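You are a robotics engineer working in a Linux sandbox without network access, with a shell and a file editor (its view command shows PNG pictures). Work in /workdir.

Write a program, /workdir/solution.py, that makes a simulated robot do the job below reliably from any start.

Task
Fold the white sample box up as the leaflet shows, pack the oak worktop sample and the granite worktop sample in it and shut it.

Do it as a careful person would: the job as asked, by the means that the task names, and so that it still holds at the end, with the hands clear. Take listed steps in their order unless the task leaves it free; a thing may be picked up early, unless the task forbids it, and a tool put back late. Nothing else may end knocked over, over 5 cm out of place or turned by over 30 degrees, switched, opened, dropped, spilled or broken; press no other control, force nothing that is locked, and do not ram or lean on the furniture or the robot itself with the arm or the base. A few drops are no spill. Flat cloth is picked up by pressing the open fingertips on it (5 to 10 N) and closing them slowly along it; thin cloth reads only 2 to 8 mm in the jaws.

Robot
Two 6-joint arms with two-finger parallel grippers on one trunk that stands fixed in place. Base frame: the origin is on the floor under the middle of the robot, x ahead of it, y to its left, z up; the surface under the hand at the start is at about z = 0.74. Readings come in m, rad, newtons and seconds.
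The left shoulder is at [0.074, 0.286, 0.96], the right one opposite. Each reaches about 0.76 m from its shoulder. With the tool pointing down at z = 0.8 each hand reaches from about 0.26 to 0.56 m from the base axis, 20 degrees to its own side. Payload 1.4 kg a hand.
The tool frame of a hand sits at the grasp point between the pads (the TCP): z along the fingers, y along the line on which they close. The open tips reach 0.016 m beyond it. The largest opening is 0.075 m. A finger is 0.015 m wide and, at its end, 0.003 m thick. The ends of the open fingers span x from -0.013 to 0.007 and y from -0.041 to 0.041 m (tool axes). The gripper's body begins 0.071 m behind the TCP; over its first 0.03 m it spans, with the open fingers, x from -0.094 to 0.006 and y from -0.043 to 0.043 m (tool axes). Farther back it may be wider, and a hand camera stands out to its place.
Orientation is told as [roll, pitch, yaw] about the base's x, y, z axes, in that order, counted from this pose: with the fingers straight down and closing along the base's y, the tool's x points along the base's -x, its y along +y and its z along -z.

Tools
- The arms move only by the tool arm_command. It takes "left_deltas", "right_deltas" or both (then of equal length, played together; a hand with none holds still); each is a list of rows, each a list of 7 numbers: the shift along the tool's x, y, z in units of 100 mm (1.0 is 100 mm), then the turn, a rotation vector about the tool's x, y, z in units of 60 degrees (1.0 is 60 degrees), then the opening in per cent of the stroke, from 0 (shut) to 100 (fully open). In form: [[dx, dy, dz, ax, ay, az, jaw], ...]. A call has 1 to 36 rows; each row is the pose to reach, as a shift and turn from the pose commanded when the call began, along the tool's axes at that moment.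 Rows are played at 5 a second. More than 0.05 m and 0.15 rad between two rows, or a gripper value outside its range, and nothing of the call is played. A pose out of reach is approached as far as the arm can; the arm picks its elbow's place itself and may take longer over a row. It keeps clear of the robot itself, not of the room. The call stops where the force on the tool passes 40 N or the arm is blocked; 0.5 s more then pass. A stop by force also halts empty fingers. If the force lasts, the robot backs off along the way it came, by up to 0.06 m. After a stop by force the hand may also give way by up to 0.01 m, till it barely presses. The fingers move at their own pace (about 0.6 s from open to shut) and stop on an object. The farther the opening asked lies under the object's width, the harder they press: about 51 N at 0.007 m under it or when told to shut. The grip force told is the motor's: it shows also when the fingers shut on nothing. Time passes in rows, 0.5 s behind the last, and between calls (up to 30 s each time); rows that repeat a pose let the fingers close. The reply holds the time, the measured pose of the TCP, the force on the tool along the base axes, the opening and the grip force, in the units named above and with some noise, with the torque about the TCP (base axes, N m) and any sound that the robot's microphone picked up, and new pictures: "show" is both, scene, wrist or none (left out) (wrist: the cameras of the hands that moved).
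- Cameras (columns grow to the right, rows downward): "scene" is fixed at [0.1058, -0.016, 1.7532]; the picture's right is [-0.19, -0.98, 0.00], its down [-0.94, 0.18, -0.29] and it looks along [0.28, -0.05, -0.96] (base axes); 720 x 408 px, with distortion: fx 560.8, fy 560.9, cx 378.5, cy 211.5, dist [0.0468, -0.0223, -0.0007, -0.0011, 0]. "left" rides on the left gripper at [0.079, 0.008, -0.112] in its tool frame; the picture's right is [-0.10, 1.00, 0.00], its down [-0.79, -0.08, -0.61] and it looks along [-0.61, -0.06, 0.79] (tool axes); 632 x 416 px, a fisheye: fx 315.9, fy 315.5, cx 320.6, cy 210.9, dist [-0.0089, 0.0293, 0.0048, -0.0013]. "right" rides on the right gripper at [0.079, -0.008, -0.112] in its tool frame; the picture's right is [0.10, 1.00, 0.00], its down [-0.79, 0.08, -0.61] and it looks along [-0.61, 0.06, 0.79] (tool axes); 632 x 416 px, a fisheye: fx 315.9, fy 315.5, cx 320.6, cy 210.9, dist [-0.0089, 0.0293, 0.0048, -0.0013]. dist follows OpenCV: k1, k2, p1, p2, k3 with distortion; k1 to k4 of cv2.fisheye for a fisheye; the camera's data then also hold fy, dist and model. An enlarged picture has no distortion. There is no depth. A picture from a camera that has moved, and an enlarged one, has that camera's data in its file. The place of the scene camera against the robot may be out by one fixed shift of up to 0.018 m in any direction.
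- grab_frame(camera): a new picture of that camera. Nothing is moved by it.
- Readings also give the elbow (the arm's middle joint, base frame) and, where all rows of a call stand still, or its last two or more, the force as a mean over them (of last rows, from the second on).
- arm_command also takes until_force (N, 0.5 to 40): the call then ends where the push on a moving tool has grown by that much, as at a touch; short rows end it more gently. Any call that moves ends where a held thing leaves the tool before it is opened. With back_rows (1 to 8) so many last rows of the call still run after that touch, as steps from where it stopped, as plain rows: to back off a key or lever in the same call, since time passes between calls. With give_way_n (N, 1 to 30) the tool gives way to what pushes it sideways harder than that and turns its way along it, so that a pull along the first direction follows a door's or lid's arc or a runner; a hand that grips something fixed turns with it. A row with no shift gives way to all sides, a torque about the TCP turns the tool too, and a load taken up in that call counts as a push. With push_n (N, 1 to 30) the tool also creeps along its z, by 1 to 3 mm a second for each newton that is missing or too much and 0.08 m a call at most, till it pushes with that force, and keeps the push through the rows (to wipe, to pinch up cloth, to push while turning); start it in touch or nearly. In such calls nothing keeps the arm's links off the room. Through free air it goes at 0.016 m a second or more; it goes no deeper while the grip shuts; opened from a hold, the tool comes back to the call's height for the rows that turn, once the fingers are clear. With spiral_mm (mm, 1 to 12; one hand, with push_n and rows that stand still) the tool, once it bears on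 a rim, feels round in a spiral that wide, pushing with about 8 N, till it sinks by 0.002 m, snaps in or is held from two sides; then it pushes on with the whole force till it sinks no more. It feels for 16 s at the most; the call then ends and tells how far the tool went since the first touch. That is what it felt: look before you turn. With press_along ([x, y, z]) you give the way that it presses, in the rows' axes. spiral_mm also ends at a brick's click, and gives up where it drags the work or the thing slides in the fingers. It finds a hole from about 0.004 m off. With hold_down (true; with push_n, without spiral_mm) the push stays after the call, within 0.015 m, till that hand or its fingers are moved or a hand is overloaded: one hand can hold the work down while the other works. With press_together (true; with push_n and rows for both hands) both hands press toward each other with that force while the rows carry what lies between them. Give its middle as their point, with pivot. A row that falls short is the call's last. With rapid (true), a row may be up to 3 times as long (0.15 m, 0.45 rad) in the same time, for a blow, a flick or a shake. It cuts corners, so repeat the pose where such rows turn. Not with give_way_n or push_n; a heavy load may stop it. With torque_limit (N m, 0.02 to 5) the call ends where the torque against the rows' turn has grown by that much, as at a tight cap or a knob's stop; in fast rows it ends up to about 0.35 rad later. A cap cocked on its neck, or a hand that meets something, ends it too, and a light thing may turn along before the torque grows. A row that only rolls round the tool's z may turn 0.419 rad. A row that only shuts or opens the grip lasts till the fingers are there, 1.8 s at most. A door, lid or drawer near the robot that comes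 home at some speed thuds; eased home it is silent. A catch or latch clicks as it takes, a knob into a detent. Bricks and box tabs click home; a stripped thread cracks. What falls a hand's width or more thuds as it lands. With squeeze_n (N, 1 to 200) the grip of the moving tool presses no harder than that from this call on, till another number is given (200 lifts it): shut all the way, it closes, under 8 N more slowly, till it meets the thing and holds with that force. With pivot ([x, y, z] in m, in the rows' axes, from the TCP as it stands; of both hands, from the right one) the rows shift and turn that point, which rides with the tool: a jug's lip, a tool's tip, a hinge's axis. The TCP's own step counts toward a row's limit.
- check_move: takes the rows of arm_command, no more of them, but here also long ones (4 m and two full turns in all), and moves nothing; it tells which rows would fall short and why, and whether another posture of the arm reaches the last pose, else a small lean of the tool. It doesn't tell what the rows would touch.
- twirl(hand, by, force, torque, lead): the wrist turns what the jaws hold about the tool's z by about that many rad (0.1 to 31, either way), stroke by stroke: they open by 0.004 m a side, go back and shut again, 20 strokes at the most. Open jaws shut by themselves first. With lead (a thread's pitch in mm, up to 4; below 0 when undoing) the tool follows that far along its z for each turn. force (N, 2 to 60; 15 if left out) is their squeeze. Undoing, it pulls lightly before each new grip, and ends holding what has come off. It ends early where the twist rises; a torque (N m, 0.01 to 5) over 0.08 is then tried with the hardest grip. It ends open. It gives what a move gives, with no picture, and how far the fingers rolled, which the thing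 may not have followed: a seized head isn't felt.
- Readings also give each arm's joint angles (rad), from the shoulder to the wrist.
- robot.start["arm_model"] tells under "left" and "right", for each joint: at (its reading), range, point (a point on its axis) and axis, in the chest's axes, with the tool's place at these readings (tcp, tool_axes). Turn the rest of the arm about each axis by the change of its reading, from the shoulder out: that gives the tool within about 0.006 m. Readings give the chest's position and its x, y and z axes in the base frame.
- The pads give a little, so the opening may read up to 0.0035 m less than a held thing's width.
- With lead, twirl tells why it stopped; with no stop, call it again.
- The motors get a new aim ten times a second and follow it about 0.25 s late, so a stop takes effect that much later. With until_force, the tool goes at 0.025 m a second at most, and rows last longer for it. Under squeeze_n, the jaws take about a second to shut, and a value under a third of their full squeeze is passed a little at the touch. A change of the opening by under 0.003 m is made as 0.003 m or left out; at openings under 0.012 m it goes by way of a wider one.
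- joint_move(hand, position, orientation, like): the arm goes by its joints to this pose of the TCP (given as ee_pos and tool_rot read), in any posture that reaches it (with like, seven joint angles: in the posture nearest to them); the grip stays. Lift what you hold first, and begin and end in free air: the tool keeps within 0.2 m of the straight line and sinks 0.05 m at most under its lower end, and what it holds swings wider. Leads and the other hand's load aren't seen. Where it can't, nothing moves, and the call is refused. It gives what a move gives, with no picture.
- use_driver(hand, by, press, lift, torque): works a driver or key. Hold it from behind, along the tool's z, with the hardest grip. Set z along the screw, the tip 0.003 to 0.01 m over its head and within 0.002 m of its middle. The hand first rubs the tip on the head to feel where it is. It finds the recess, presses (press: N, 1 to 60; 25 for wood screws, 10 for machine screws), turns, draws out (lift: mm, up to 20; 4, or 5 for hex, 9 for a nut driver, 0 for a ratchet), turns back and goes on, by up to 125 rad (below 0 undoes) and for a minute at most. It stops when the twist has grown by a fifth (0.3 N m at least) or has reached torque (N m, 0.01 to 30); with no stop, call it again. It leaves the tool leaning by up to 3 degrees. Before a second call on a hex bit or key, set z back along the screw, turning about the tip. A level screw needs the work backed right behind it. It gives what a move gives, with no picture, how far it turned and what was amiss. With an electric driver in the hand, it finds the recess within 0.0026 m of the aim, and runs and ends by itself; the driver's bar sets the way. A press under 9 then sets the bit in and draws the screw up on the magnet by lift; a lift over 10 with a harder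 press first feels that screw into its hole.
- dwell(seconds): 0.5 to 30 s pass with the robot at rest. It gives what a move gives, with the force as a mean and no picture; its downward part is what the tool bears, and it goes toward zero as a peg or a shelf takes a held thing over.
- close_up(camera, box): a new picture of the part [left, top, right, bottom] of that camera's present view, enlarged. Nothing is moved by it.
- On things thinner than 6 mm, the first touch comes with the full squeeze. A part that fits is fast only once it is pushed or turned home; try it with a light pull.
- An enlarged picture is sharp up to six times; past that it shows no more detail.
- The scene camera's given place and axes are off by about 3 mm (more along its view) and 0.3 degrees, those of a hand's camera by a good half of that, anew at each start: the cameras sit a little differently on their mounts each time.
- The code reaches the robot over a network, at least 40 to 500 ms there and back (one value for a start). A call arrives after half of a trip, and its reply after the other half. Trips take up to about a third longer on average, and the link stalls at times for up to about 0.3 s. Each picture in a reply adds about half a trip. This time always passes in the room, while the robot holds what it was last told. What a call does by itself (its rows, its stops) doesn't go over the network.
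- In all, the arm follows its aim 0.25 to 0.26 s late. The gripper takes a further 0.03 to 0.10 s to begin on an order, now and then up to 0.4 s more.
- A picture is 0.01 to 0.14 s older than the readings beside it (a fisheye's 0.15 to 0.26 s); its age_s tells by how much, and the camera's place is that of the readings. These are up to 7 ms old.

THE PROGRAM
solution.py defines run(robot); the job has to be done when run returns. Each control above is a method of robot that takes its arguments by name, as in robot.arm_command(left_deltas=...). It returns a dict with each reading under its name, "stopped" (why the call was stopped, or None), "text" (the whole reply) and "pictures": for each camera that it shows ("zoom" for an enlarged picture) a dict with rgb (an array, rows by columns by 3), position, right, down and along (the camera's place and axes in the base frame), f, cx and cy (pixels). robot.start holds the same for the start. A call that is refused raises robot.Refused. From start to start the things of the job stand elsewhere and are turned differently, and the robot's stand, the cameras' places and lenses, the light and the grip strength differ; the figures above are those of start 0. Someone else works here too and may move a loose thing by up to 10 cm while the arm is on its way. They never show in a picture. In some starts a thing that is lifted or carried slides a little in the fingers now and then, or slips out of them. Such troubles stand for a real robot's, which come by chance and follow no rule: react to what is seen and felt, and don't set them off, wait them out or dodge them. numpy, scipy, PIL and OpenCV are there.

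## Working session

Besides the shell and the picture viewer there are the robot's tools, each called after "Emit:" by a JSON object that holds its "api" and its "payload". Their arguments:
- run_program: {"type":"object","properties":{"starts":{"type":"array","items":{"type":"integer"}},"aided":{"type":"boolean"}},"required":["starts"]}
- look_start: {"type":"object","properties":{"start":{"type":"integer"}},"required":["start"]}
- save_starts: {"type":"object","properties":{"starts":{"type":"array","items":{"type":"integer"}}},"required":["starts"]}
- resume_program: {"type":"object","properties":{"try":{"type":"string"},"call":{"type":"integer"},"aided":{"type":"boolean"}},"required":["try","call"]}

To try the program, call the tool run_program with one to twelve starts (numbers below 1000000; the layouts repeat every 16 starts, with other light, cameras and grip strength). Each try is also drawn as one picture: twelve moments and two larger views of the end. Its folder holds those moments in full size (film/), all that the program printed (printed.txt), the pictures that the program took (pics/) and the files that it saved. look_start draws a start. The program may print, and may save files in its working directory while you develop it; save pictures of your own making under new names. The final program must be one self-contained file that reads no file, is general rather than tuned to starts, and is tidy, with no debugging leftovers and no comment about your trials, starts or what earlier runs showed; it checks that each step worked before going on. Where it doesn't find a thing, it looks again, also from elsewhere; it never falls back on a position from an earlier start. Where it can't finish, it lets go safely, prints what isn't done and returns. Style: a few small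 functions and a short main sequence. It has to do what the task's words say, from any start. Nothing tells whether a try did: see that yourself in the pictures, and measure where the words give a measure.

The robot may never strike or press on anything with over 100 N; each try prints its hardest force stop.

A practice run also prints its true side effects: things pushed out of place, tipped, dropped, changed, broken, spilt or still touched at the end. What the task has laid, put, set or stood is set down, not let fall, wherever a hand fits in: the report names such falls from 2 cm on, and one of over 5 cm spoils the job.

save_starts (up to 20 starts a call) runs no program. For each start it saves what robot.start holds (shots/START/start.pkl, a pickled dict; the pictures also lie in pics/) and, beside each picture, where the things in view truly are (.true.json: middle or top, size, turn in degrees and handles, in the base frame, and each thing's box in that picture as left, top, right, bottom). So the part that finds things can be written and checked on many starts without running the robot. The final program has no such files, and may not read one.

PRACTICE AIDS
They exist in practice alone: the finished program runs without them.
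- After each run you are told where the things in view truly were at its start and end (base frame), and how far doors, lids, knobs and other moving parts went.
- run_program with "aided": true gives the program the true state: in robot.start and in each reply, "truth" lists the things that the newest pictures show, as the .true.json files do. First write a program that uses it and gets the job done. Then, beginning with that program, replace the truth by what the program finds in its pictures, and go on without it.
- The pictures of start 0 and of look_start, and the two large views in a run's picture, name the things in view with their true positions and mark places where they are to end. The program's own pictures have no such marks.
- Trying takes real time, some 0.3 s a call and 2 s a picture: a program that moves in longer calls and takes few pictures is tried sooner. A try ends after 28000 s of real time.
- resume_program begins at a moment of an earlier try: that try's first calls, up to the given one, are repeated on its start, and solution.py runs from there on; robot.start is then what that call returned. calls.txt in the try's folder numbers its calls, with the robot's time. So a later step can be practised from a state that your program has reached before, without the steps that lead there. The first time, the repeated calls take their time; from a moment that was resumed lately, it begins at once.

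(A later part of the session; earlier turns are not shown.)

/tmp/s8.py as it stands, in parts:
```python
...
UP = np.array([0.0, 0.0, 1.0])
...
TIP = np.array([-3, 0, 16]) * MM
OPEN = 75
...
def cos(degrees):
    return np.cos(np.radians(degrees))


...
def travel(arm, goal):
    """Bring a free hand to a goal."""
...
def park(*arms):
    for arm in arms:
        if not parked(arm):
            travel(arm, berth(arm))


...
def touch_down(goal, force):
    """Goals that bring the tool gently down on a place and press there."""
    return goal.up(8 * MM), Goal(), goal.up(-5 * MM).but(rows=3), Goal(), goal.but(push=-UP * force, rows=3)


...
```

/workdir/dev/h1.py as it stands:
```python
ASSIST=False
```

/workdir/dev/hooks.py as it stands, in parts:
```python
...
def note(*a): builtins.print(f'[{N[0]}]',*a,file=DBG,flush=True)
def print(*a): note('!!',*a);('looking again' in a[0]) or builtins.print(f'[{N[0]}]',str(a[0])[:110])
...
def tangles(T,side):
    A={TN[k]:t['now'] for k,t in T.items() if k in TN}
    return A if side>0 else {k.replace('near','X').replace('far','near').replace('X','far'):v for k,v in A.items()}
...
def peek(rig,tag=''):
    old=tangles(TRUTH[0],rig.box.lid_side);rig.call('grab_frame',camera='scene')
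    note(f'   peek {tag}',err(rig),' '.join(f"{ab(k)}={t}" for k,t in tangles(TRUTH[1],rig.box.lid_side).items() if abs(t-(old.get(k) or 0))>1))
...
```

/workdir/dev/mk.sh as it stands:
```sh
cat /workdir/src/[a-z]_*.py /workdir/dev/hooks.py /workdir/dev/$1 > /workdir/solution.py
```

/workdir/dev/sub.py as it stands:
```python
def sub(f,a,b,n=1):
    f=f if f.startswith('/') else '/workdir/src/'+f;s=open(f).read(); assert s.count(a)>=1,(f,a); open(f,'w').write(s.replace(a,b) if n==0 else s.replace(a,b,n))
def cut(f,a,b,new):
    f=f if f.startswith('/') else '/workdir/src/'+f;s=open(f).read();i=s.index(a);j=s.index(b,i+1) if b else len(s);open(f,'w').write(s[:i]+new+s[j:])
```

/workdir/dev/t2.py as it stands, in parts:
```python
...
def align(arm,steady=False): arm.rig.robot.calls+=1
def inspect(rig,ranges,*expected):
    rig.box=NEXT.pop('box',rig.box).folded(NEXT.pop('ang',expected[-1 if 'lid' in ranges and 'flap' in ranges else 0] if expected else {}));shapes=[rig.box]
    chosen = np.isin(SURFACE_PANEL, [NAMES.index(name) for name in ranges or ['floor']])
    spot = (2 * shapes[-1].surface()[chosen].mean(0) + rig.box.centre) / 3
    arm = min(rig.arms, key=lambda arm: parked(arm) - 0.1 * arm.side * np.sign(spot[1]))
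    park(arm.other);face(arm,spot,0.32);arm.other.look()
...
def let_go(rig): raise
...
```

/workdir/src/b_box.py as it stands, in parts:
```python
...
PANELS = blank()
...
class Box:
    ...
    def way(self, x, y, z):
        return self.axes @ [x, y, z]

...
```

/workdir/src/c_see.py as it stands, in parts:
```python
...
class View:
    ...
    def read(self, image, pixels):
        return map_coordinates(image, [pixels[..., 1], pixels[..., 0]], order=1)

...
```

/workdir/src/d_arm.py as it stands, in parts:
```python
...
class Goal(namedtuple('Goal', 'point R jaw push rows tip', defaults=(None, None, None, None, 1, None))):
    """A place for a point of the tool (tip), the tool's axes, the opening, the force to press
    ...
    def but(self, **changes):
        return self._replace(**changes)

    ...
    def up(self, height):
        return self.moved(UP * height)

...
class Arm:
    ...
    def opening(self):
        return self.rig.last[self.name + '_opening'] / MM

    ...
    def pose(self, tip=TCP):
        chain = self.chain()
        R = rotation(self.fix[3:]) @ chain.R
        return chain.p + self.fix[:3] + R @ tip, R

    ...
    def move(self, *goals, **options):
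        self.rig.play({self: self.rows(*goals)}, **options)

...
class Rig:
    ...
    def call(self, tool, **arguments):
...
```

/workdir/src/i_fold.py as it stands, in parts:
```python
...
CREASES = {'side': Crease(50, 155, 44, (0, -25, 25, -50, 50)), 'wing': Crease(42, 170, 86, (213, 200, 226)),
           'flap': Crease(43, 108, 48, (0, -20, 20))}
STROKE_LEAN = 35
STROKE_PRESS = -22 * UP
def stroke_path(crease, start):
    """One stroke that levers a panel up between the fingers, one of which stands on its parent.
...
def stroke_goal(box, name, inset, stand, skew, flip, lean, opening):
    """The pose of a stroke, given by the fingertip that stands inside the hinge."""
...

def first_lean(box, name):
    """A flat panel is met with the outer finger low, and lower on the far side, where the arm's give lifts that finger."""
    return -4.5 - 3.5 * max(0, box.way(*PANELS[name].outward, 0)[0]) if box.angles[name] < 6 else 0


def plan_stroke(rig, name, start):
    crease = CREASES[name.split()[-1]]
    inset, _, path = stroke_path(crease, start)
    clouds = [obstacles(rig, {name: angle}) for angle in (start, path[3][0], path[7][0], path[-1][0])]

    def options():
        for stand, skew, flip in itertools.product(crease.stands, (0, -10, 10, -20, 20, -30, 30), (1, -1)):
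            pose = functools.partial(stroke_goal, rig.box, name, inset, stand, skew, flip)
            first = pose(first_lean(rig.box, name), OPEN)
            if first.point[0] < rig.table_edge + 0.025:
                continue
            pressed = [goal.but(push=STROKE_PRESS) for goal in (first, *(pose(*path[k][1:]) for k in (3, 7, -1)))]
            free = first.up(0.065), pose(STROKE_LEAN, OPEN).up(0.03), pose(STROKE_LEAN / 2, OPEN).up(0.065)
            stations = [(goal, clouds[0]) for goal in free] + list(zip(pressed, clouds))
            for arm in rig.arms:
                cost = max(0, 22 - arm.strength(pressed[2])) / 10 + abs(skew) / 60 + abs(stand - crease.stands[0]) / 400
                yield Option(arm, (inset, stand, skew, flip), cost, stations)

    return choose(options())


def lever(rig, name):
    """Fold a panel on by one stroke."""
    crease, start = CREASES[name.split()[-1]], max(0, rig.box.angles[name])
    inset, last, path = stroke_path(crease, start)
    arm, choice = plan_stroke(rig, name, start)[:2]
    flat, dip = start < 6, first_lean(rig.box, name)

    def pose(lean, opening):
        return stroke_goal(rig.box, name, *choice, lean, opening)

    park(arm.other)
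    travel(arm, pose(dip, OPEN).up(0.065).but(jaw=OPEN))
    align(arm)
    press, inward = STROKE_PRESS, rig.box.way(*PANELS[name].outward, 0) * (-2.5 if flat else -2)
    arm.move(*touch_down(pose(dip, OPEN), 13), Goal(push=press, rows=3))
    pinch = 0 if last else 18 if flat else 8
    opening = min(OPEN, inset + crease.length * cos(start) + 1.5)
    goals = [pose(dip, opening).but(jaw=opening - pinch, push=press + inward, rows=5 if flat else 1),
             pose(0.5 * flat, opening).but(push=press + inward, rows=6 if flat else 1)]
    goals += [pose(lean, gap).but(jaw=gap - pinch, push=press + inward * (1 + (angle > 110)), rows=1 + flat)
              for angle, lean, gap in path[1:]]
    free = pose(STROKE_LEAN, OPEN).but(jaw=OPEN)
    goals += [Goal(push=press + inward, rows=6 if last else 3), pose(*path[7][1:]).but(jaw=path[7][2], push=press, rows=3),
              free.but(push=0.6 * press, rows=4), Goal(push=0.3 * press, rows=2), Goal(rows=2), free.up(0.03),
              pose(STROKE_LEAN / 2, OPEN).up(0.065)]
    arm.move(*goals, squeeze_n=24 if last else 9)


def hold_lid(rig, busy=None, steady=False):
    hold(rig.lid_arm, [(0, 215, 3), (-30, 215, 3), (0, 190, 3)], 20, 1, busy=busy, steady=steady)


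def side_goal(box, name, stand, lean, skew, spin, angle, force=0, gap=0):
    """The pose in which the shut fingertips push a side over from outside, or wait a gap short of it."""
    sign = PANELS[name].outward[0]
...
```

Emit:
{"api": "run_program", "payload": {"starts": [1,4,8,10,12,15], "aided": true}}

```text
start 1: the program ran to its end; ended at 1652 s after 534 calls; force stops 0; side effects: none; picture: runs/127_start1/film.png
truly, at the start (base frame, m): white sample box middle [0.524, 0.003, 0.741], turned 29.0 degrees; oak worktop sample middle [0.46, 0.45, 0.75], turned 71.0 degrees; white sample box inside top [0.523, 0.004, 0.743], turned 29.0 degrees; granite worktop sample middle [0.559, -0.318, 0.75], turned 174.0 degrees; white sample box left lid wing middle [0.339, 0.13, 0.741], turned to 0.0 degrees (shut 90.0, open 0.0); white sample box lid flap middle [0.385, 0.256, 0.741], turned to 0.0 degrees (shut 90.0, open 0.0); white sample box lid middle [0.429, 0.176, 0.741], turned to -0.0 degrees (shut 90.0, open 0.0); white sample box left side middle [0.427, -0.051, 0.741], turned to 0.0 degrees (shut 90.0, open 0.0); white sample box left back ear middle [0.378, 0.038, 0.741], turned to 0.0 degrees (shut 90.0, open 0.0); white sample box back wall middle [0.475, 0.092, 0.741], turned to -0.0 degrees (shut 90.0, open 0.0); white sample box left front ear middle [0.476, -0.141, 0.741], turned to -0.0 degrees (shut 90.0, open 0.0); white sample box right lid wing middle [0.516, 0.227, 0.741], turned to 0.0 degrees (shut 90.0, open 0.0); white sample box right back ear middle [0.573, 0.144, 0.741], turned to 0.0 degrees (shut 90.0, open 0.0); white sample box front wall middle [0.573, -0.086, 0.741], turned to -0.0 degrees (shut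 90.0, open 0.0); white sample box wall top middle [0.586, -0.11, 0.741], turned to -0.0 degrees (shut 90.0, open 0.0); white sample box inner wall middle [0.599, -0.134, 0.741], turned to -0.0 degrees (shut 90.0, open 0.0)
truly, at the end (base frame, m): white sample box middle [0.434, -0.044, 0.742], turned 3.0 degrees; oak worktop sample middle [0.46, 0.45, 0.75], turned 71.0 degrees; white sample box inside top [0.434, -0.042, 0.743], turned 3.0 degrees; granite worktop sample middle [0.463, -0.434, 0.75], turned 90.0 degrees; white sample box left back ear middle [0.33, 0.05, 0.765], turned to -23.0 degrees (shut 90.0, open 0.0); white sample box left side middle [0.345, -0.048, 0.766], turned to 84.8 degrees (shut 90.0, open 0.0); white sample box left lid wing middle [0.323, 0.152, 0.742], turned to 0.1 degrees (shut 90.0, open 0.0); white sample box back wall middle [0.429, 0.058, 0.742], turned to -0.3 degrees (shut 90.0, open 0.0); white sample box lid middle [0.424, 0.153, 0.741], turned to 0.2 degrees (shut 90.0, open 0.0); white sample box inner wall middle [0.441, -0.194, 0.768], turned to -0.9 degrees (shut 90.0, open 0.0); white sample box left front ear middle [0.377, -0.129, 0.768], turned to 70.6 degrees (shut 90.0, open 0.0); white sample box wall top middle [0.44, -0.171, 0.754], turned to 20.6 degrees (shut 90.0, open 0.0); white sample box right back ear middle [0.52, 0.061, 0.766], turned to -5.6 degrees (shut 90.0, open 0.0); white sample box lid flap middle [0.42, 0.245, 0.742], turned to 1.2 degrees (shut 90.0, open 0.0); white sample box front wall middle [0.439, -0.144, 0.747], turned to 12.3 degrees (shut 90.0, open 0.0); white sample box right side middle [0.523, -0.039, 0.766], turned to 84.4 degrees (shut 90.0, open 0.0)
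truly, parts that move: white sample box left lid wing turns from 90 (shut) to 0 (open) degrees: 0 at the start, 0 to 0.1 on the way, 0.1 at the end; white sample box lid flap turns from 90 (shut) to 0 (open) degrees: 0 at the start, 0 to 1.8 on the way, 1.2 at the end; white sample box lid turns from 90 (shut) to 0 (open) degrees: -0 at the start, -0.3 to 14.1 on the way, 0.2 at the end; white sample box left side turns from 90 (shut) to 0 (open) degrees: 0 at the start, 0 to 152.8 on the way, 84.8 at the end; white sample box left back ear turns from 90 (shut) to 0 (open) degrees: 0 at the start, -40.9 to 0.1 on the way, -23 at the end; white sample box back wall turns from 90 (shut) to 0 (open) degrees: -0 at the start, -0.6 to 6.9 on the way, -0.3 at the end; white sample box left front ear turns from 90 (shut) to 0 (open) degrees: -0 at the start, -40.5 to 160.6 on the way, 70.6 at the end; white sample box right lid wing turns from 90 (shut) to 0 (open) degrees: 0 at the start, 0 to 2.4 on the way, 1.2 at the end
[534] END could not roll the front wall over and lock it

start 4: the program ran to its end; ended at 1782 s after 589 calls; force stops 3, the hardest at 40 N; side effects: none; picture: runs/127_start4/film.png
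truly, at the start (base frame, m): white sample box middle [0.323, -0.006, 0.741], turned 24.0 degrees; oak worktop sample middle [0.346, 0.401, 0.75], turned -22.0 degrees; white sample box inside top [0.323, -0.004, 0.743], turned 24.0 degrees; granite worktop sample middle [0.312, -0.41, 0.75], turned 91.0 degrees; short pine block middle [0.45, 0.78, 0.91], turned -5.0 degrees; white sample box lid flap middle [0.205, 0.257, 0.741], turned to 0.0 degrees (shut 90.0, open 0.0); white sample box right lid wing middle [0.333, 0.218, 0.741], turned to 0.0 degrees (shut 90.0, open 0.0); white sample box lid middle [0.242, 0.174, 0.741], turned to -0.0 degrees (shut 90.0, open 0.0); white sample box inner wall middle [0.388, -0.149, 0.741], turned to -0.0 degrees (shut 90.0, open 0.0); white sample box left front ear middle [0.264, -0.145, 0.741], turned to -0.0 degrees (shut 90.0, open 0.0); white sample box right back ear middle [0.383, 0.132, 0.741], turned to 0.0 degrees (shut 90.0, open 0.0); caliper slider middle [0.422, 0.944, 0.888], slid to 0.06 (shut 0.0, open 0.105); white sample box wall top middle [0.376, -0.124, 0.741], turned to -0.0 degrees (shut 90.0, open 0.0)
truly, at the end (base frame, m): white sample box middle [0.353, -0.039, 0.742], turned 5.0 degrees; oak worktop sample middle [0.346, 0.401, 0.75], turned -22.0 degrees; white sample box inside top [0.353, -0.037, 0.743], turned 5.0 degrees; granite worktop sample middle [0.432, -0.462, 0.75], turned 90.0 degrees; white sample box left lid wing middle [0.254, 0.153, 0.76], turned to 90.7 degrees (shut 90.0, open 0.0); white sample box lid middle [0.336, 0.157, 0.741], turned to 0.0 degrees (shut 90.0, open 0.0); white sample box left back ear middle [0.288, 0.03, 0.766], turned to 86.1 degrees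 (shut 90.0, open 0.0); white sample box back wall middle [0.344, 0.062, 0.742], turned to -0.1 degrees (shut 90.0, open 0.0); white sample box right back ear middle [0.406, 0.041, 0.766], turned to 85.1 degrees (shut 90.0, open 0.0); white sample box right lid wing middle [0.436, 0.169, 0.742], turned to 1.0 degrees (shut 90.0, open 0.0); white sample box lid flap middle [0.328, 0.248, 0.742], turned to 0.4 degrees (shut 90.0, open 0.0); white sample box left side middle [0.267, -0.047, 0.766], turned to 89.3 degrees (shut 90.0, open 0.0); white sample box right side middle [0.44, -0.032, 0.766], turned to 89.3 degrees (shut 90.0, open 0.0); white sample box wall top middle [0.36, -0.112, 0.79], turned to 90.8 degrees (shut 90.0, open 0.0); white sample box inner wall middle [0.359, -0.109, 0.766], turned to 88.3 degrees (shut 90.0, open 0.0); white sample box front wall middle [0.36, -0.116, 0.766], turned to 89.4 degrees (shut 90.0, open 0.0)
truly, parts that move: white sample box lid flap turns from 90 (shut) to 0 (open) degrees: 0 at the start, 0 to 0.4 on the way, 0.4 at the end; white sample box right lid wing turns from 90 (shut) to 0 (open) degrees: 0 at the start, 0 to 1 on the way, 1 at the end; white sample box lid turns from 90 (shut) to 0 (open) degrees: -0 at the start, -0.3 to 0.8 on the way, 0 at the end; white sample box inner wall turns from 90 (shut) to 0 (open) degrees: -0 at the start, -0.1 to 108.4 on the way, 88.3 at the end; white sample box left front ear turns from 90 (shut) to 0 (open) degrees: -0 at the start, -36.3 to 160.2 on the way, 89.6 at the end; white sample box right back ear turns from 90 (shut) to 0 (open) degrees: 0 at the start, -22.1 to 155.7 on the way, 85.1 at the end; caliper slider slides from 0 (shut) to 105 (open) mm: 60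 at the start, 60 to 60 on the way, 60 at the end; white sample box wall top turns from 90 (shut) to 0 (open) degrees: -0 at the start, -0.1 to 98.3 on the way, 90.8 at the end
[589] END could not fold the far wing up

start 8: the program ran to its end; ended at 847 s after 310 calls; force stops 0; side effects: none; picture: runs/127_start8/film.png
truly, at the start (base frame, m): white sample box middle [0.435, -0.031, 0.741], turned 4.0 degrees; oak worktop sample middle [0.518, 0.355, 0.75], turned 154.0 degrees; white sample box inside top [0.435, -0.03, 0.743], turned 4.0 degrees; granite worktop sample middle [0.533, -0.407, 0.75], turned 36.0 degrees; white sample box left lid wing middle [0.321, 0.162, 0.741], turned to 0.0 degrees (shut 90.0, open 0.0); white sample box left front ear middle [0.331, -0.141, 0.741], turned to -0.0 degrees (shut 90.0, open 0.0); white sample box lid middle [0.421, 0.165, 0.741], turned to 0.0 degrees (shut 90.0, open 0.0); white sample box lid flap middle [0.415, 0.257, 0.741], turned to 0.0 degrees (shut 90.0, open 0.0); white sample box inner wall middle [0.446, -0.188, 0.741], turned to 0.0 degrees (shut 90.0, open 0.0); white sample box wall top middle [0.444, -0.16, 0.741], turned to -0.0 degrees (shut 90.0, open 0.0); white sample box left back ear middle [0.317, 0.061, 0.741], turned to 0.0 degrees (shut 90.0, open 0.0); white sample box back wall middle [0.428, 0.07, 0.741], turned to -0.0 degrees (shut 90.0, open 0.0); white sample box front wall middle [0.442, -0.132, 0.741], turned to -0.0 degrees (shut 90.0, open 0.0); white sample box left side middle [0.324, -0.039, 0.741], turned to 0.0 degrees (shut 90.0, open 0.0); white sample box right lid wing middle [0.521, 0.176, 0.741], turned to 0.0 degrees (shut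 90.0, open 0.0); white sample box right back ear middle [0.539, 0.077, 0.741], turned to 0.0 degrees (shut 90.0, open 0.0)
truly, at the end (base frame, m): white sample box middle [0.37, -0.033, 0.741], turned -2.0 degrees; oak worktop sample middle [0.518, 0.355, 0.75], turned 154.0 degrees; white sample box inside top [0.37, -0.032, 0.743], turned -2.0 degrees; granite worktop sample middle [0.533, -0.407, 0.75], turned 36.0 degrees; white sample box left side middle [0.281, -0.03, 0.766], turned to 84.0 degrees (shut 90.0, open 0.0); white sample box front wall middle [0.366, -0.135, 0.742], turned to 0.1 degrees (shut 90.0, open 0.0); white sample box left front ear middle [0.267, -0.13, 0.765], turned to -20.3 degrees (shut 90.0, open 0.0); white sample box wall top middle [0.365, -0.162, 0.742], turned to 0.1 degrees (shut 90.0, open 0.0); white sample box right side middle [0.481, -0.038, 0.742], turned to 0.0 degrees (shut 90.0, open 0.0); white sample box inner wall middle [0.364, -0.19, 0.742], turned to 0.0 degrees (shut 90.0, open 0.0); white sample box back wall middle [0.374, 0.068, 0.741], turned to 0.0 degrees (shut 90.0, open 0.0); white sample box left back ear middle [0.276, 0.069, 0.765], turned to -20.5 degrees (shut 90.0, open 0.0); white sample box right front ear middle [0.477, -0.14, 0.742], turned to 0.6 degrees (shut 90.0, open 0.0); white sample box right back ear middle [0.485, 0.063, 0.742], turned to 0.4 degrees (shut 90.0, open 0.0); white sample box lid flap middle [0.382, 0.255, 0.742], turned to 0.1 degrees (shut 90.0, open 0.0); white sample box lid middle [0.378, 0.164, 0.741], turned to -0.0 degrees (shut 90.0, open 0.0)
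truly, parts that move: white sample box left lid wing turns from 90 (shut) to 0 (open) degrees: 0 at the start, 0 to 0.1 on the way, 0.1 at the end; white sample box left front ear turns from 90 (shut) to 0 (open) degrees: -0 at the start, -39.8 to -0 on the way, -20.3 at the end; white sample box lid turns from 90 (shut) to 0 (open) degrees: 0 at the start, -0.3 to 0.2 on the way, -0 at the end; white sample box lid flap turns from 90 (shut) to 0 (open) degrees: 0 at the start, 0 to 0.1 on the way, 0.1 at the end; white sample box inner wall turns from 90 (shut) to 0 (open) degrees: 0 at the start, 0 to 0.1 on the way, 0 at the end; white sample box wall top turns from 90 (shut) to 0 (open) degrees: -0 at the start, -0 to 0.1 on the way, 0.1 at the end; white sample box left back ear turns from 90 (shut) to 0 (open) degrees: 0 at the start, -40.2 to 0.2 on the way, -20.5 at the end; white sample box back wall turns from 90 (shut) to 0 (open) degrees: -0 at the start, -0.2 to 0.3 on the way, 0 at the end
[310] END could not fold the far side up

start 10: the program ran to its end; ended at 992 s after 375 calls; force stops 0; side effects: none; picture: runs/127_start10/film.png
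truly, at the start (base frame, m): white sample box middle [0.489, -0.177, 0.741], turned -5.0 degrees; oak worktop sample middle [0.524, 0.298, 0.75], turned -67.0 degrees; white sample box inside top [0.489, -0.175, 0.743], turned -5.0 degrees; granite worktop sample middle [0.505, -0.484, 0.75], turned 158.0 degrees; short pine block middle [0.55, 0.68, 0.91], turned -5.0 degrees; white sample box inner wall middle [0.475, -0.333, 0.741], turned to 0.0 degrees (shut 90.0, open 0.0); white sample box left front ear middle [0.369, -0.269, 0.741], turned to -0.0 degrees (shut 90.0, open 0.0); white sample box wall top middle [0.478, -0.306, 0.741], turned to -0.0 degrees (shut 90.0, open 0.0); white sample box lid flap middle [0.514, 0.111, 0.741], turned to 0.0 degrees (shut 90.0, open 0.0); white sample box front wall middle [0.48, -0.278, 0.741], turned to -0.0 degrees (shut 90.0, open 0.0)
truly, at the end (base frame, m): white sample box middle [0.369, -0.033, 0.741], turned -1.0 degrees; oak worktop sample middle [0.405, 0.372, 0.75], turned -91.0 degrees; white sample box inside top [0.369, -0.032, 0.743], turned -1.0 degrees; granite worktop sample middle [0.505, -0.484, 0.75], turned 158.0 degrees; white sample box left side middle [0.28, -0.032, 0.766], turned to 84.5 degrees (shut 90.0, open 0.0); white sample box front wall middle [0.367, -0.135, 0.742], turned to 0.1 degrees (shut 90.0, open 0.0); white sample box left front ear middle [0.269, -0.133, 0.765], turned to -19.7 degrees (shut 90.0, open 0.0); white sample box wall top middle [0.367, -0.162, 0.742], turned to -0.0 degrees (shut 90.0, open 0.0); white sample box right side middle [0.48, -0.035, 0.742], turned to 0.0 degrees (shut 90.0, open 0.0); white sample box left back ear middle [0.272, 0.067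, 0.765], turned to -20.0 degrees (shut 90.0, open 0.0); white sample box back wall middle [0.37, 0.068, 0.741], turned to -0.0 degrees (shut 90.0, open 0.0); white sample box inner wall middle [0.367, -0.19, 0.742], turned to -0.0 degrees (shut 90.0, open 0.0); white sample box right front ear middle [0.478, -0.137, 0.742], turned to 0.5 degrees (shut 90.0, open 0.0); white sample box right back ear middle [0.481, 0.066, 0.742], turned to 0.5 degrees (shut 90.0, open 0.0); white sample box lid flap middle [0.373, 0.255, 0.742], turned to 0.1 degrees (shut 90.0, open 0.0); white sample box lid middle [0.372, 0.164, 0.741], turned to -0.0 degrees (shut 90.0, open 0.0)
truly, parts that move: white sample box inner wall turns from 90 (shut) to 0 (open) degrees: 0 at the start, 0 to 0 on the way, -0 at the end; white sample box left front ear turns from 90 (shut) to 0 (open) degrees: -0 at the start, -39.8 to -0 on the way, -19.7 at the end; white sample box wall top turns from 90 (shut) to 0 (open) degrees: -0 at the start, -0 to -0 on the way, -0 at the end; white sample box lid flap turns from 90 (shut) to 0 (open) degrees: 0 at the start, 0 to 0.1 on the way, 0.1 at the end; white sample box front wall turns from 90 (shut) to 0 (open) degrees: -0 at the start, -0 to 0.5 on the way, 0.1 at the end; white sample box left side turns from 90 (shut) to 0 (open) degrees: 0 at the start, 0 to 152.5 on the way, 84.5 at the end; white sample box left back ear turns from 90 (shut) to 0 (open) degrees: 0 at the start, -40.2 to 0.5 on the way, -20 at the end; white sample box right front ear turns from 90 (shut) to 0 (open) degrees: -0 at the start, -0 to 0.6 on the way, 0.5 at the end
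[375] END could not fold the far side up

start 12: the program ran to its end; ended at 1644 s after 535 calls; force stops 0; side effects: none; picture: runs/127_start12/film.png
truly, at the start (base frame, m): white sample box middle [0.372, -0.007, 0.741], turned 157.0 degrees; oak worktop sample middle [0.372, 0.215, 0.75], turned -11.0 degrees; white sample box inside top [0.371, -0.009, 0.743], turned 157.0 degrees; granite worktop sample middle [0.293, -0.443, 0.75], turned 84.0 degrees; white sample box lid middle [0.296, -0.19, 0.741], turned to 0.0 degrees (shut 90.0, open 0.0); white sample box right front ear middle [0.309, 0.13, 0.741], turned to -0.0 degrees (shut 90.0, open 0.0); white sample box left lid wing middle [0.388, -0.231, 0.741], turned to 0.0 degrees (shut 90.0, open 0.0); white sample box right side middle [0.269, 0.035, 0.741], turned to 0.0 degrees (shut 90.0, open 0.0); white sample box lid flap middle [0.261, -0.274, 0.741], turned to 0.0 degrees (shut 90.0, open 0.0); white sample box front wall middle [0.411, 0.086, 0.741], turned to -0.0 degrees (shut 90.0, open 0.0); white sample box wall top middle [0.422, 0.112, 0.741], turned to -0.0 degrees (shut 90.0, open 0.0); white sample box back wall middle [0.333, -0.101, 0.741], turned to -0.0 degrees (shut 90.0, open 0.0); white sample box inner wall middle [0.432, 0.137, 0.741], turned to 0.0 degrees (shut 90.0, open 0.0); white sample box left back ear middle [0.436, -0.143, 0.741], turned to 0.0 degrees (shut 90.0, open 0.0); white sample box right lid wing middle [0.202, -0.154, 0.741], turned to 0.0 degrees (shut 90.0, open 0.0); white sample box right back ear middle [0.231, -0.058, 0.741], turned to 0.0 degrees (shut 90.0, open 0.0)
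truly, at the end (base frame, m): white sample box middle [0.361, 0.036, 0.742], turned 175.0 degrees; oak worktop sample middle [0.443, 0.455, 0.75], turned 43.0 degrees; white sample box inside top [0.361, 0.034, 0.743], turned 175.0 degrees; granite worktop sample middle [0.293, -0.443, 0.75], turned 84.0 degrees; white sample box right lid wing middle [0.263, -0.158, 0.76], turned to 88.0 degrees (shut 90.0, open 0.0); white sample box lid middle [0.346, -0.161, 0.741], turned to 0.0 degrees (shut 90.0, open 0.0); white sample box right back ear middle [0.296, -0.034, 0.766], turned to 87.0 degrees (shut 90.0, open 0.0); white sample box back wall middle [0.353, -0.065, 0.742], turned to -0.0 degrees (shut 90.0, open 0.0); white sample box left back ear middle [0.414, -0.045, 0.766], turned to 84.8 degrees (shut 90.0, open 0.0); white sample box left lid wing middle [0.446, -0.172, 0.742], turned to 0.9 degrees (shut 90.0, open 0.0); white sample box lid flap middle [0.338, -0.252, 0.742], turned to 0.4 degrees (shut 90.0, open 0.0); white sample box right side middle [0.274, 0.042, 0.766], turned to 89.1 degrees (shut 90.0, open 0.0); white sample box left side middle [0.448, 0.029, 0.766], turned to 89.1 degrees (shut 90.0, open 0.0); white sample box wall top middle [0.367, 0.109, 0.791], turned to 88.3 degrees (shut 90.0, open 0.0); white sample box inner wall middle [0.367, 0.105, 0.767], turned to 90.9 degrees (shut 90.0, open 0.0); white sample box front wall middle [0.367, 0.112, 0.766], turned to 89.4 degrees (shut 90.0, open 0.0)
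truly, parts that move: white sample box lid turns from 90 (shut) to 0 (open) degrees: 0 at the start, -0.2 to 0.9 on the way, 0 at the end; white sample box right front ear turns from 90 (shut) to 0 (open) degrees: -0 at the start, -37.5 to 160.4 on the way, 89.6 at the end; white sample box left lid wing turns from 90 (shut) to 0 (open) degrees: 0 at the start, 0 to 0.9 on the way, 0.9 at the end; white sample box right side turns from 90 (shut) to 0 (open) degrees: 0 at the start, 0 to 151.9 on the way, 89.1 at the end; white sample box lid flap turns from 90 (shut) to 0 (open) degrees: 0 at the start, 0 to 0.4 on the way, 0.4 at the end; white sample box front wall turns from 90 (shut) to 0 (open) degrees: -0 at the start, -0 to 90.6 on the way, 89.4 at the end; white sample box wall top turns from 90 (shut) to 0 (open) degrees: -0 at the start, -0 to 98.3 on the way, 88.3 at the end; white sample box back wall turns from 90 (shut) to 0 (open) degrees: -0 at the start, -1.3 to 2.4 on the way, -0 at the end
[535] END could not fold the far wing up

start 15: the program ran to its end; ended at 813 s after 287 calls; force stops 0; side effects: none; picture: runs/127_start15/film.png
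truly, at the start (base frame, m): white sample box middle [0.437, -0.079, 0.741], turned 35.0 degrees; oak worktop sample middle [0.639, 0.2, 0.75], turned 90.0 degrees; white sample box inside top [0.436, -0.077, 0.743], turned 35.0 degrees; granite worktop sample middle [0.379, -0.385, 0.75], turned -175.0 degrees; white sample box left side middle [0.346, -0.142, 0.741], turned to 0.0 degrees (shut 90.0, open 0.0); short pine block middle [0.55, 0.68, 0.91], turned -5.0 degrees; white sample box left back ear middle [0.289, -0.059, 0.741], turned to 0.0 degrees (shut 90.0, open 0.0); white sample box left front ear middle [0.405, -0.226, 0.741], turned to -0.0 degrees (shut 90.0, open 0.0); white sample box back wall middle [0.379, 0.004, 0.741], turned to -0.0 degrees (shut 90.0, open 0.0); white sample box front wall middle [0.495, -0.162, 0.741], turned to -0.0 degrees (shut 90.0, open 0.0); white sample box left lid wing middle [0.24, 0.028, 0.741], turned to 0.0 degrees (shut 90.0, open 0.0); white sample box wall top middle [0.511, -0.185, 0.741], turned to -0.0 degrees (shut 90.0, open 0.0); white sample box inner wall middle [0.527, -0.207, 0.741], turned to -0.0 degrees (shut 90.0, open 0.0); white sample box lid middle [0.325, 0.083, 0.741], turned to -0.0 degrees (shut 90.0, open 0.0); white sample box lid flap middle [0.272, 0.158, 0.741], turned to 0.0 degrees (shut 90.0, open 0.0); white sample box right lid wing middle [0.405, 0.143, 0.741], turned to 0.0 degrees (shut 90.0, open 0.0)
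truly, at the end (base frame, m): white sample box middle [0.389, -0.031, 0.742], turned 2.0 degrees; oak worktop sample middle [0.639, 0.2, 0.75], turned 90.0 degrees; white sample box inside top [0.389, -0.029, 0.743], turned 2.0 degrees; granite worktop sample middle [0.466, -0.41, 0.75], turned 179.0 degrees; white sample box left side middle [0.3, -0.034, 0.766], turned to 83.8 degrees (shut 90.0, open 0.0); white sample box front wall middle [0.393, -0.132, 0.742], turned to 0.1 degrees (shut 90.0, open 0.0); white sample box left front ear middle [0.295, -0.135, 0.765], turned to -18.5 degrees (shut 90.0, open 0.0); white sample box wall top middle [0.394, -0.16, 0.742], turned to -0.0 degrees (shut 90.0, open 0.0); white sample box right side middle [0.5, -0.026, 0.743], turned to 3.2 degrees (shut 90.0, open 0.0); white sample box left back ear middle [0.287, 0.065, 0.765], turned to -18.7 degrees (shut 90.0, open 0.0); white sample box back wall middle [0.385, 0.071, 0.742], turned to -0.0 degrees (shut 90.0, open 0.0); white sample box inner wall middle [0.395, -0.187, 0.742], turned to -0.0 degrees (shut 90.0, open 0.0); white sample box right front ear middle [0.504, -0.129, 0.743], turned to 0.2 degrees (shut 90.0, open 0.0); white sample box right back ear middle [0.496, 0.074, 0.743], turned to 0.4 degrees (shut 90.0, open 0.0); white sample box lid flap middle [0.378, 0.258, 0.742], turned to 0.1 degrees (shut 90.0, open 0.0); white sample box lid middle [0.382, 0.167, 0.742], turned to -0.0 degrees (shut 90.0, open 0.0)
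truly, parts that move: white sample box left side turns from 90 (shut) to 0 (open) degrees: 0 at the start, 0 to 151.8 on the way, 83.8 at the end; white sample box left back ear turns from 90 (shut) to 0 (open) degrees: 0 at the start, -37.7 to 0.1 on the way, -18.7 at the end; white sample box left front ear turns from 90 (shut) to 0 (open) degrees: -0 at the start, -37.3 to -0 on the way, -18.5 at the end; white sample box back wall turns from 90 (shut) to 0 (open) degrees: -0 at the start, -0.3 to 0.2 on the way, -0 at the end; white sample box front wall turns from 90 (shut) to 0 (open) degrees: -0 at the start, -0 to 0.4 on the way, 0.1 at the end; white sample box left lid wing turns from 90 (shut) to 0 (open) degrees: 0 at the start, 0 to 0.1 on the way, 0.1 at the end; white sample box wall top turns from 90 (shut) to 0 (open) degrees: -0 at the start, -0 to -0 on the way, -0 at the end; white sample box inner wall turns from 90 (shut) to 0 (open) degrees: -0 at the start, -0 to -0 on the way, -0 at the end
[287] END could not fold the far side up
```

```bash
cd /workdir/runs; cat > ../dev/s.sh <<'E'
cd /workdir/runs; for r in $1_start*; do echo "== $r" $(grep -o "see .*" $r/dbg.txt | grep -o " \(ns\|fs\|nw\|fw\|flap\|back\)=[-0-9]*/[-0-9]*" | sed 's/=[-0-9]*\//=/' | awk -F= '{if($1==p)printf ",%s",$2;else printf " %s",$0;p=$1}'); grep "!!\|real\|thud" $r/dbg.txt | sed 's/; looking again//; s/; the commanded pose.*//; s/(the readings are.*//; s/(hand on some.*//; s/stopped in row/row/; s/the force on the tool passed its limit at//' | cut -c1-110 | awk '{k=$0;sub(/^\[[0-9]*\]/,"",k);if(k!=p)print;p=k}' | tail -${2:-10}; done
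E
sh ../dev/s.sh 127
```

```text
== 127_start1 ns=19,34,50,84,90 fs=0,5,5,5,7,5,5,7,23,37,57,78,84,84,84,84,84,84
[124] !! fold the far side up: row 36 (right hand): the arm was blocked 
[421] !! slide the box within reach: the box is not as it was
[493] !! roll the front wall over and lock it: the box is not as it was
[534] !! END could not roll the front wall over and lock it
[534] real 1123
== 127_start10 ns=0,5,5,6,20,28,42,58,84,89 fs=0,0,0,0,0,0,0,0,0,0,0,0,1,0
[160] !! fold the far side up: row 36 (right hand): the arm was blocked 
[375] !! END could not fold the far side up
[375] real 657
== 127_start12 fs=14,28,40,57,80,85 ns=19,32,45,84 fs=84 ns=88 nw=0,10,33,60,88 fw=0,1,1,1,1,1,1,1,1,1,1,1,1,1
[535] !! END could not fold the far wing up
[535] real 1087
== 127_start15 ns=18,32,51,84,88 fs=2,2,3,2,3,3,3,3,3,3,4,3,4,3
[125] !! fold the far side up: row 36 (right hand): the arm was blocked 
[287] !! END could not fold the far side up
[287] real 502
== 127_start4 fs=15,28,44,63,83,86 ns=17,26,36,52,83,88,81,81 nw=4,20,38,59,86,91 fw=1,1,1,1,1,1,1,1,1,1,1,1,1,1
[91] !! move the granite sample aside: row 8 (right hand):  40 N 
[249] !! raise the front wall: row 9 (right hand):  40 N 
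[589] !! END could not fold the far wing up
[589] real 1168
== 127_start8 ns=18,33,49,84,89 fs=0,0,0,0,0,0,0,0,0,0,0,0,0,0
[112] !! fold the far side up: row 36 (right hand): the arm was blocked 
[310] !! END could not fold the far side up
[310] real 531
```

```bash
cd /workdir/dev; grep -n "see" ../runs/127_start8/dbg.txt | sed -n 4,8p | cut -c1-120; cat > h2.py <<'E'
FROM=('127_start8',108);WATCH=();ASSIST=False
def probe(rig,name,leans,squeeze=9):
    crease=CREASES[name.split()[-1]];inset,last,path=stroke_path(crease,0);arm,choice=plan_stroke(rig,name,0)[:2]
    pose=lambda lean,o:stroke_goal(rig.box,name,*choice,lean,o)
    park(arm.other);travel(arm,pose(leans[0],OPEN).up(0.065).but(jaw=OPEN));align(arm);note(name,arm.name,choice)
    out=rig.box.way(*PANELS[name].outward,0);press=STROKE_PRESS;inward=-2.5*out
    def log(tag):
        B=rig.box;o=arm.opening();L=rig.last;p,R=arm.pose(TIP)
        P=sorted([B.axes.T@(arm.pose(TIP+[0,s*o/2e3,0])[0]-B.centre)*1e3 for s in (1,-1)],key=lambda p:p@B.axes.T@out);F=B.axes.T@L[arm.name+'_force'];g=L[arm.name+'_grasp_force'];T=np.array(L[arm.name+'_ft_torque'])@np.cross(out,UP)
        rig.call('grab_frame',camera='scene');A=tangles(TRUTH[0],B.lid_side);b=TRUTH[0]['box']
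        note(tag,*(p[[0,2]] for p in P),f'o{o:.1f} g{g:.0f}',F[[0,2]].round().astype(int),f'T{T:.2f}',A.get(name),(np.array(b['centre'][:2])*1e3).astype(int))
    arm.move(*touch_down(pose(leans[0],OPEN),13),Goal(push=press,rows=3));log('down')
    o=inset+crease.length+1.5
    for lean in leans:
        gap=o if lean<=0 else np.interp(lean,[p[1] for p in path],[p[2] for p in path])
        arm.move(pose(lean,gap).but(jaw=gap-18,push=press+inward,rows=3),squeeze_n=squeeze);log(lean)
    arm.move(pose(lean,OPEN).but(jaw=OPEN,push=0.6*press,rows=4),Goal(rows=3),pose(lean,OPEN).up(0.06));log('off')
def main(rig):
    peek(rig)
    probe(rig,'far side',(-4.5,-4.5,-3.5,-2.5,-1.5,-0.5,1,3,6,10,15,20,27,35))
    probe(rig,'far wing',(-2.5,-2.5,-1.5,-0.5,1,3,6,10,15,20,27,35))
E

```

```text
8:[85] see ns=81/84 nfe=4/-11* nbe=-10/-12 moved [ 3.  -0.5  0.2] err [4.4 1.2] 0.2 0.79 0.83
9:[95] see nfe=5/-11* moved [-38.2  -5.7  -0.8] err [1.2 0.2] 0.5 0.85
10:[108] see ns=86/89 nfe=4/-20* nbe=-20/-21 moved [ 0.7 -1.7  0. ] err [3.7 0.8] 0.7 0.81 0.88
14:[119] see nfe=4/-20* fs=0/0 moved [-7.2 -0.6 -1. ] err [3.3 1.9] 0.3 0.99 0.90
17:[129] see nfe=4/-20* fs=0/0 moved [-8.8  1.  -2.3] err [2.8 1.4] -0.2 0.99 0.94
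```

```bash
cd /workdir/dev; sh mk.sh h2.py
```

```text
(no output)
```

Emit:
{"api": "resume_program", "payload": {"try": "127_start8", "call": 108, "aided": true}}

```text
start 8: the program ran to its end; ended at 332 s after 26 calls; force stops 0; side effects: sample box is still touched; picture: runs/128_start8/film.png
truly, at the start (base frame, m): white sample box middle [0.435, -0.031, 0.741], turned 4.0 degrees; oak worktop sample middle [0.518, 0.355, 0.75], turned 154.0 degrees; white sample box inside top [0.435, -0.03, 0.743], turned 4.0 degrees; granite worktop sample middle [0.533, -0.407, 0.75], turned 36.0 degrees; white sample box left lid wing middle [0.321, 0.162, 0.741], turned to 0.0 degrees (shut 90.0, open 0.0); white sample box left front ear middle [0.331, -0.141, 0.741], turned to -0.0 degrees (shut 90.0, open 0.0); white sample box lid middle [0.421, 0.165, 0.741], turned to 0.0 degrees (shut 90.0, open 0.0); white sample box lid flap middle [0.415, 0.257, 0.741], turned to 0.0 degrees (shut 90.0, open 0.0); white sample box inner wall middle [0.446, -0.188, 0.741], turned to 0.0 degrees (shut 90.0, open 0.0); white sample box wall top middle [0.444, -0.16, 0.741], turned to -0.0 degrees (shut 90.0, open 0.0); white sample box left back ear middle [0.317, 0.061, 0.741], turned to 0.0 degrees (shut 90.0, open 0.0); white sample box back wall middle [0.428, 0.07, 0.741], turned to -0.0 degrees (shut 90.0, open 0.0); white sample box front wall middle [0.442, -0.132, 0.741], turned to -0.0 degrees (shut 90.0, open 0.0); white sample box left side middle [0.324, -0.039, 0.741], turned to 0.0 degrees (shut 90.0, open 0.0); white sample box right lid wing middle [0.521, 0.176, 0.741], turned to 0.0 degrees (shut 90.0, open 0.0); white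 sample box right back ear middle [0.539, 0.077, 0.741], turned to 0.0 degrees (shut 90.0, open 0.0)
truly, at the end (base frame, m): white sample box middle [0.399, -0.035, 0.741], turned 4.0 degrees; oak worktop sample middle [0.518, 0.355, 0.75], turned 154.0 degrees; white sample box inside top [0.398, -0.033, 0.743], turned 4.0 degrees; granite worktop sample middle [0.533, -0.407, 0.75], turned 36.0 degrees; white sample box right side middle [0.509, -0.028, 0.743], turned to 4.1 degrees (shut 90.0, open 0.0); white sample box right front ear middle [0.516, -0.13, 0.743], turned to 0.1 degrees (shut 90.0, open 0.0); white sample box right back ear middle [0.503, 0.073, 0.743], turned to 0.3 degrees (shut 90.0, open 0.0); white sample box front wall middle [0.405, -0.136, 0.742], turned to 0.1 degrees (shut 90.0, open 0.0); white sample box wall top middle [0.407, -0.164, 0.742], turned to -0.0 degrees (shut 90.0, open 0.0); white sample box back wall middle [0.392, 0.066, 0.742], turned to 0.1 degrees (shut 90.0, open 0.0); white sample box inner wall middle [0.408, -0.191, 0.742], turned to -0.0 degrees (shut 90.0, open 0.0); leaflet middle [0.683, -0.026, 0.873], turned -88.0 degrees; white sample box left side middle [0.312, -0.04, 0.766], turned to 88.8 degrees (shut 90.0, open 0.0); white sample box left front ear middle [0.308, -0.141, 0.766], turned to -20.5 degrees (shut 90.0, open 0.0); white sample box right lid wing middle [0.487, 0.172, 0.742], turned to 0.1 degrees (shut 90.0, open 0.0); white sample box left back ear middle [0.296, 0.058, 0.766], turned to -20.7 degrees (shut 90.0, open 0.0)
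truly, parts that move: white sample box left lid wing turns from 90 (shut) to 0 (open) degrees: 0 at the start, 0 to 0.1 on the way, 0.1 at the end; white sample box left front ear turns from 90 (shut) to 0 (open) degrees: -0 at the start, -39.8 to -0 on the way, -20.5 at the end; white sample box lid turns from 90 (shut) to 0 (open) degrees: 0 at the start, -0.3 to 0 on the way, 0 at the end; white sample box lid flap turns from 90 (shut) to 0 (open) degrees: 0 at the start, 0 to 0.1 on the way, 0.1 at the end; white sample box inner wall turns from 90 (shut) to 0 (open) degrees: 0 at the start, 0 to 0 on the way, -0 at the end; white sample box wall top turns from 90 (shut) to 0 (open) degrees: -0 at the start, -0 to -0 on the way, -0 at the end; white sample box left back ear turns from 90 (shut) to 0 (open) degrees: 0 at the start, -40.2 to 0.2 on the way, -20.7 at the end; white sample box back wall turns from 90 (shut) to 0 (open) degrees: -0 at the start, -0.1 to 0.3 on the way, 0.1 at the end
[134] END stopped in row 3 (right hand): the arm was blocked (hand on something outside); the commanded pose is now
```

```bash
cd /workdir; cut -c1-150 runs/128*/dbg.txt | tr -s ' '
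```

```text
[109] peek err [3.7 0.8] 0.7 ns=88.9 nfe=-20.5 nbe=-20.7
[111] far side right (np.float64(16.0), -25, 20, -1)
[113] down [68.9 1.4] [143. -2.6] o74.3 g0 [-7 20] T0.63 0.0 [396 -35]
[115] -4.5 [73.6 -0.1] [135.8 -3. ] o62.4 g12 [-1 20] T-0.21 0.2 [399 -35]
[117] -4.5 [78.4 -0.2] [136.3 -3.2] o58.0 g6 [-4 21] T0.08 0.1 [399 -35]
[119] -3.5 [76.7 -0.9] [134.6 -2.8] o58.0 g6 [ 4 21] T-0.51 1.3 [399 -35]
[121] -2.5 [76.1 -1.2] [133.9 -2.4] o57.8 g6 [ 5 19] T-0.52 2.4 [399 -35]
[123] -1.5 [75.5 -1.1] [133.3 -1.4] o57.8 g6 [ 4 20] T-0.57 3.6 [399 -35]
[125] -0.5 [79.5 -0.1] [134.1 0.8] o54.6 g13 [ 0 18] T-0.46 4.8 [399 -35]
[127] 1 [77.7 -1.3] [132.2 0.4] o54.5 g13 [ 4 18] T-0.49 6.1 [399 -35]
[129] 3 [77.2 -1.5] [131.6 1.9] o54.5 g12 [ 5 19] T-0.47 8.2 [399 -35]
[131] 6 [77. -1.6] [130.9 4.6] o54.3 g11 [ 5 19] T-0.58 11.5 [399 -35]
[133] 10 [76.9 -1.5] [130. 8.2] o54.0 g10 [ 7 18] T-0.54 16.0 [399 -35]
[134] STOP stopped in row 3 (right hand): the arm was blocked (hand on something outside); the comman ['move', 'play', 'play']
[134] !! END stopped in row 3 (right hand): the arm was blocked (hand on something outside); the commanded pose is now the measured one
[134] ['probe', 'move', 'play', 'play']
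[134] real 31
```

```bash
cd /workdir/dev; cat > /tmp/e.py <<'E'
exec(open('sub.py').read())
cut('i_fold.py','def first_lean','def plan_stroke','')
sub('i_fold.py',"first_lean(rig.box, name), OPEN","FLAT_DIP * (start < 6), OPEN")
sub('i_fold.py',"STROKE_LEAN = 35","FLAT_DIP, STROKE_LEAN = -3.5, 35")
cut('i_fold.py','def lever','def hold_lid','''def lever(rig, name):
    """Fold a panel on by one stroke; a flat one is first pinched by its edge."""
    crease, start = CREASES[name.split()[-1]], max(0, rig.box.angles[name])
    inset, last, path = stroke_path(crease, start)
    arm, choice = plan_stroke(rig, name, start)[:2]
    flat, outward = start < 6, rig.box.way(*PANELS[name].outward, 0)

    def pose(lean, opening):
        return stroke_goal(rig.box, name, *choice, lean, opening)

    park(arm.other)
    travel(arm, pose(FLAT_DIP * flat, OPEN).up(0.065).but(jaw=OPEN))
    align(arm)
    press, inward = STROKE_PRESS, -outward * (INWARD[0] if flat else 2)
    arm.move(*touch_down(pose(FLAT_DIP * flat, OPEN), 13), Goal(push=press, rows=3))
    pinch = 0 if last else 22 if flat else 8
    opening = min(OPEN, inset + crease.length * cos(start) + 1.5)
    goals = [pose(0, opening).but(jaw=opening - pinch, push=press + inward)]
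    if flat:
        arm.move(pose(FLAT_DIP, opening).but(push=press + inward, rows=2), goals[0].but(R=None, rows=6),
                 goals[0].but(rows=8), squeeze_n=9, pressing=True)
    goals += [pose(lean, gap).but(jaw=gap - pinch, push=press + inward * (1 + (angle > 110)), rows=1 + flat)
              for angle, lean, gap in path[1:]]
    free = pose(STROKE_LEAN, OPEN).but(jaw=OPEN)
    goals += [Goal(push=press + inward, rows=6 if last else 3), pose(*path[7][1:]).but(jaw=path[7][2], push=press, rows=3),
              free.but(push=0.6 * press, rows=4), Goal(push=0.3 * press, rows=2), Goal(rows=2), free.up(0.03),
              pose(STROKE_LEAN / 2, OPEN).up(0.065)]
    arm.move(*goals, squeeze_n=24 if last else 9)


INWARD = [5]


''')
sub('i_fold.py',", squeeze_n=9, pressing=True)",", squeeze_n=9)")
E
python /tmp/e.py; cat > h2.py <<'E'
FROM=('127_start8',108);WATCH=('lever',);ASSIST=False
def main(rig):
    for name in ('far side','far wing','flap','near wing'):
        try: lever(rig,name)
        except Setback as e: print(str(e));let_go(rig)
        inspect(rig,{name:(0,60)})
E
sh mk.sh h2.py
```

```text
(no output)
```

Emit:
{"api": "resume_program", "payload": {"try": "127_start8", "call": 108, "aided": true}}

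```text
start 8: the program ran to its end; ended at 480 s after 49 calls; force stops 0; side effects: none; picture: runs/129_start8/film.png
truly, at the start (base frame, m): white sample box middle [0.435, -0.031, 0.741], turned 4.0 degrees; oak worktop sample middle [0.518, 0.355, 0.75], turned 154.0 degrees; white sample box inside top [0.435, -0.03, 0.743], turned 4.0 degrees; granite worktop sample middle [0.533, -0.407, 0.75], turned 36.0 degrees; white sample box left lid wing middle [0.321, 0.162, 0.741], turned to 0.0 degrees (shut 90.0, open 0.0); white sample box left front ear middle [0.331, -0.141, 0.741], turned to -0.0 degrees (shut 90.0, open 0.0); white sample box lid middle [0.421, 0.165, 0.741], turned to 0.0 degrees (shut 90.0, open 0.0); white sample box lid flap middle [0.415, 0.257, 0.741], turned to 0.0 degrees (shut 90.0, open 0.0); white sample box inner wall middle [0.446, -0.188, 0.741], turned to 0.0 degrees (shut 90.0, open 0.0); white sample box wall top middle [0.444, -0.16, 0.741], turned to -0.0 degrees (shut 90.0, open 0.0); white sample box left back ear middle [0.317, 0.061, 0.741], turned to 0.0 degrees (shut 90.0, open 0.0); white sample box back wall middle [0.428, 0.07, 0.741], turned to -0.0 degrees (shut 90.0, open 0.0); white sample box front wall middle [0.442, -0.132, 0.741], turned to -0.0 degrees (shut 90.0, open 0.0); white sample box left side middle [0.324, -0.039, 0.741], turned to 0.0 degrees (shut 90.0, open 0.0); white sample box right lid wing middle [0.521, 0.176, 0.741], turned to 0.0 degrees (shut 90.0, open 0.0); white sample box right back ear middle [0.539, 0.077, 0.741], turned to 0.0 degrees (shut 90.0, open 0.0)
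truly, at the end (base frame, m): white sample box middle [0.39, -0.033, 0.742], turned 2.0 degrees; oak worktop sample middle [0.518, 0.355, 0.75], turned 154.0 degrees; white sample box inside top [0.39, -0.031, 0.743], turned 2.0 degrees; granite worktop sample middle [0.533, -0.407, 0.75], turned 36.0 degrees; white sample box left back ear middle [0.289, 0.062, 0.766], turned to -20.6 degrees (shut 90.0, open 0.0); white sample box left lid wing middle [0.283, 0.163, 0.75], turned to 25.7 degrees (shut 90.0, open 0.0); white sample box left side middle [0.303, -0.036, 0.766], turned to 88.2 degrees (shut 90.0, open 0.0); white sample box back wall middle [0.386, 0.069, 0.742], turned to -0.0 degrees (shut 90.0, open 0.0); white sample box lid middle [0.382, 0.165, 0.741], turned to 0.0 degrees (shut 90.0, open 0.0); white sample box lid flap middle [0.378, 0.254, 0.75], turned to 25.8 degrees (shut 90.0, open 0.0); white sample box right lid wing middle [0.482, 0.172, 0.746], turned to 12.4 degrees (shut 90.0, open 0.0); white sample box right back ear middle [0.496, 0.073, 0.747], turned to 0.1 degrees (shut 90.0, open 0.0); white sample box left front ear middle [0.297, -0.137, 0.766], turned to -20.4 degrees (shut 90.0, open 0.0); white sample box inner wall middle [0.397, -0.189, 0.742], turned to -0.0 degrees (shut 90.0, open 0.0); white sample box right side middle [0.501, -0.028, 0.747], turned to 12.0 degrees (shut 90.0, open 0.0); white sample box front wall middle [0.395, -0.134, 0.742], turned to 0.3 degrees (shut 90.0, open 0.0)
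truly, parts that move: white sample box left lid wing turns from 90 (shut) to 0 (open) degrees: 0 at the start, 0 to 25.7 on the way, 25.7 at the end; white sample box left front ear turns from 90 (shut) to 0 (open) degrees: -0 at the start, -20.5 to -0 on the way, -20.4 at the end; white sample box lid turns from 90 (shut) to 0 (open) degrees: 0 at the start, 0 to 0.1 on the way, 0 at the end; white sample box lid flap turns from 90 (shut) to 0 (open) degrees: 0 at the start, 0 to 25.9 on the way, 25.8 at the end; white sample box inner wall turns from 90 (shut) to 0 (open) degrees: 0 at the start, 0 to 0 on the way, -0 at the end; white sample box wall top turns from 90 (shut) to 0 (open) degrees: -0 at the start, -0 to -0 on the way, -0 at the end; white sample box left back ear turns from 90 (shut) to 0 (open) degrees: 0 at the start, -20.7 to 0 on the way, -20.6 at the end; white sample box back wall turns from 90 (shut) to 0 (open) degrees: -0 at the start, -0.1 to -0 on the way, -0 at the end
```

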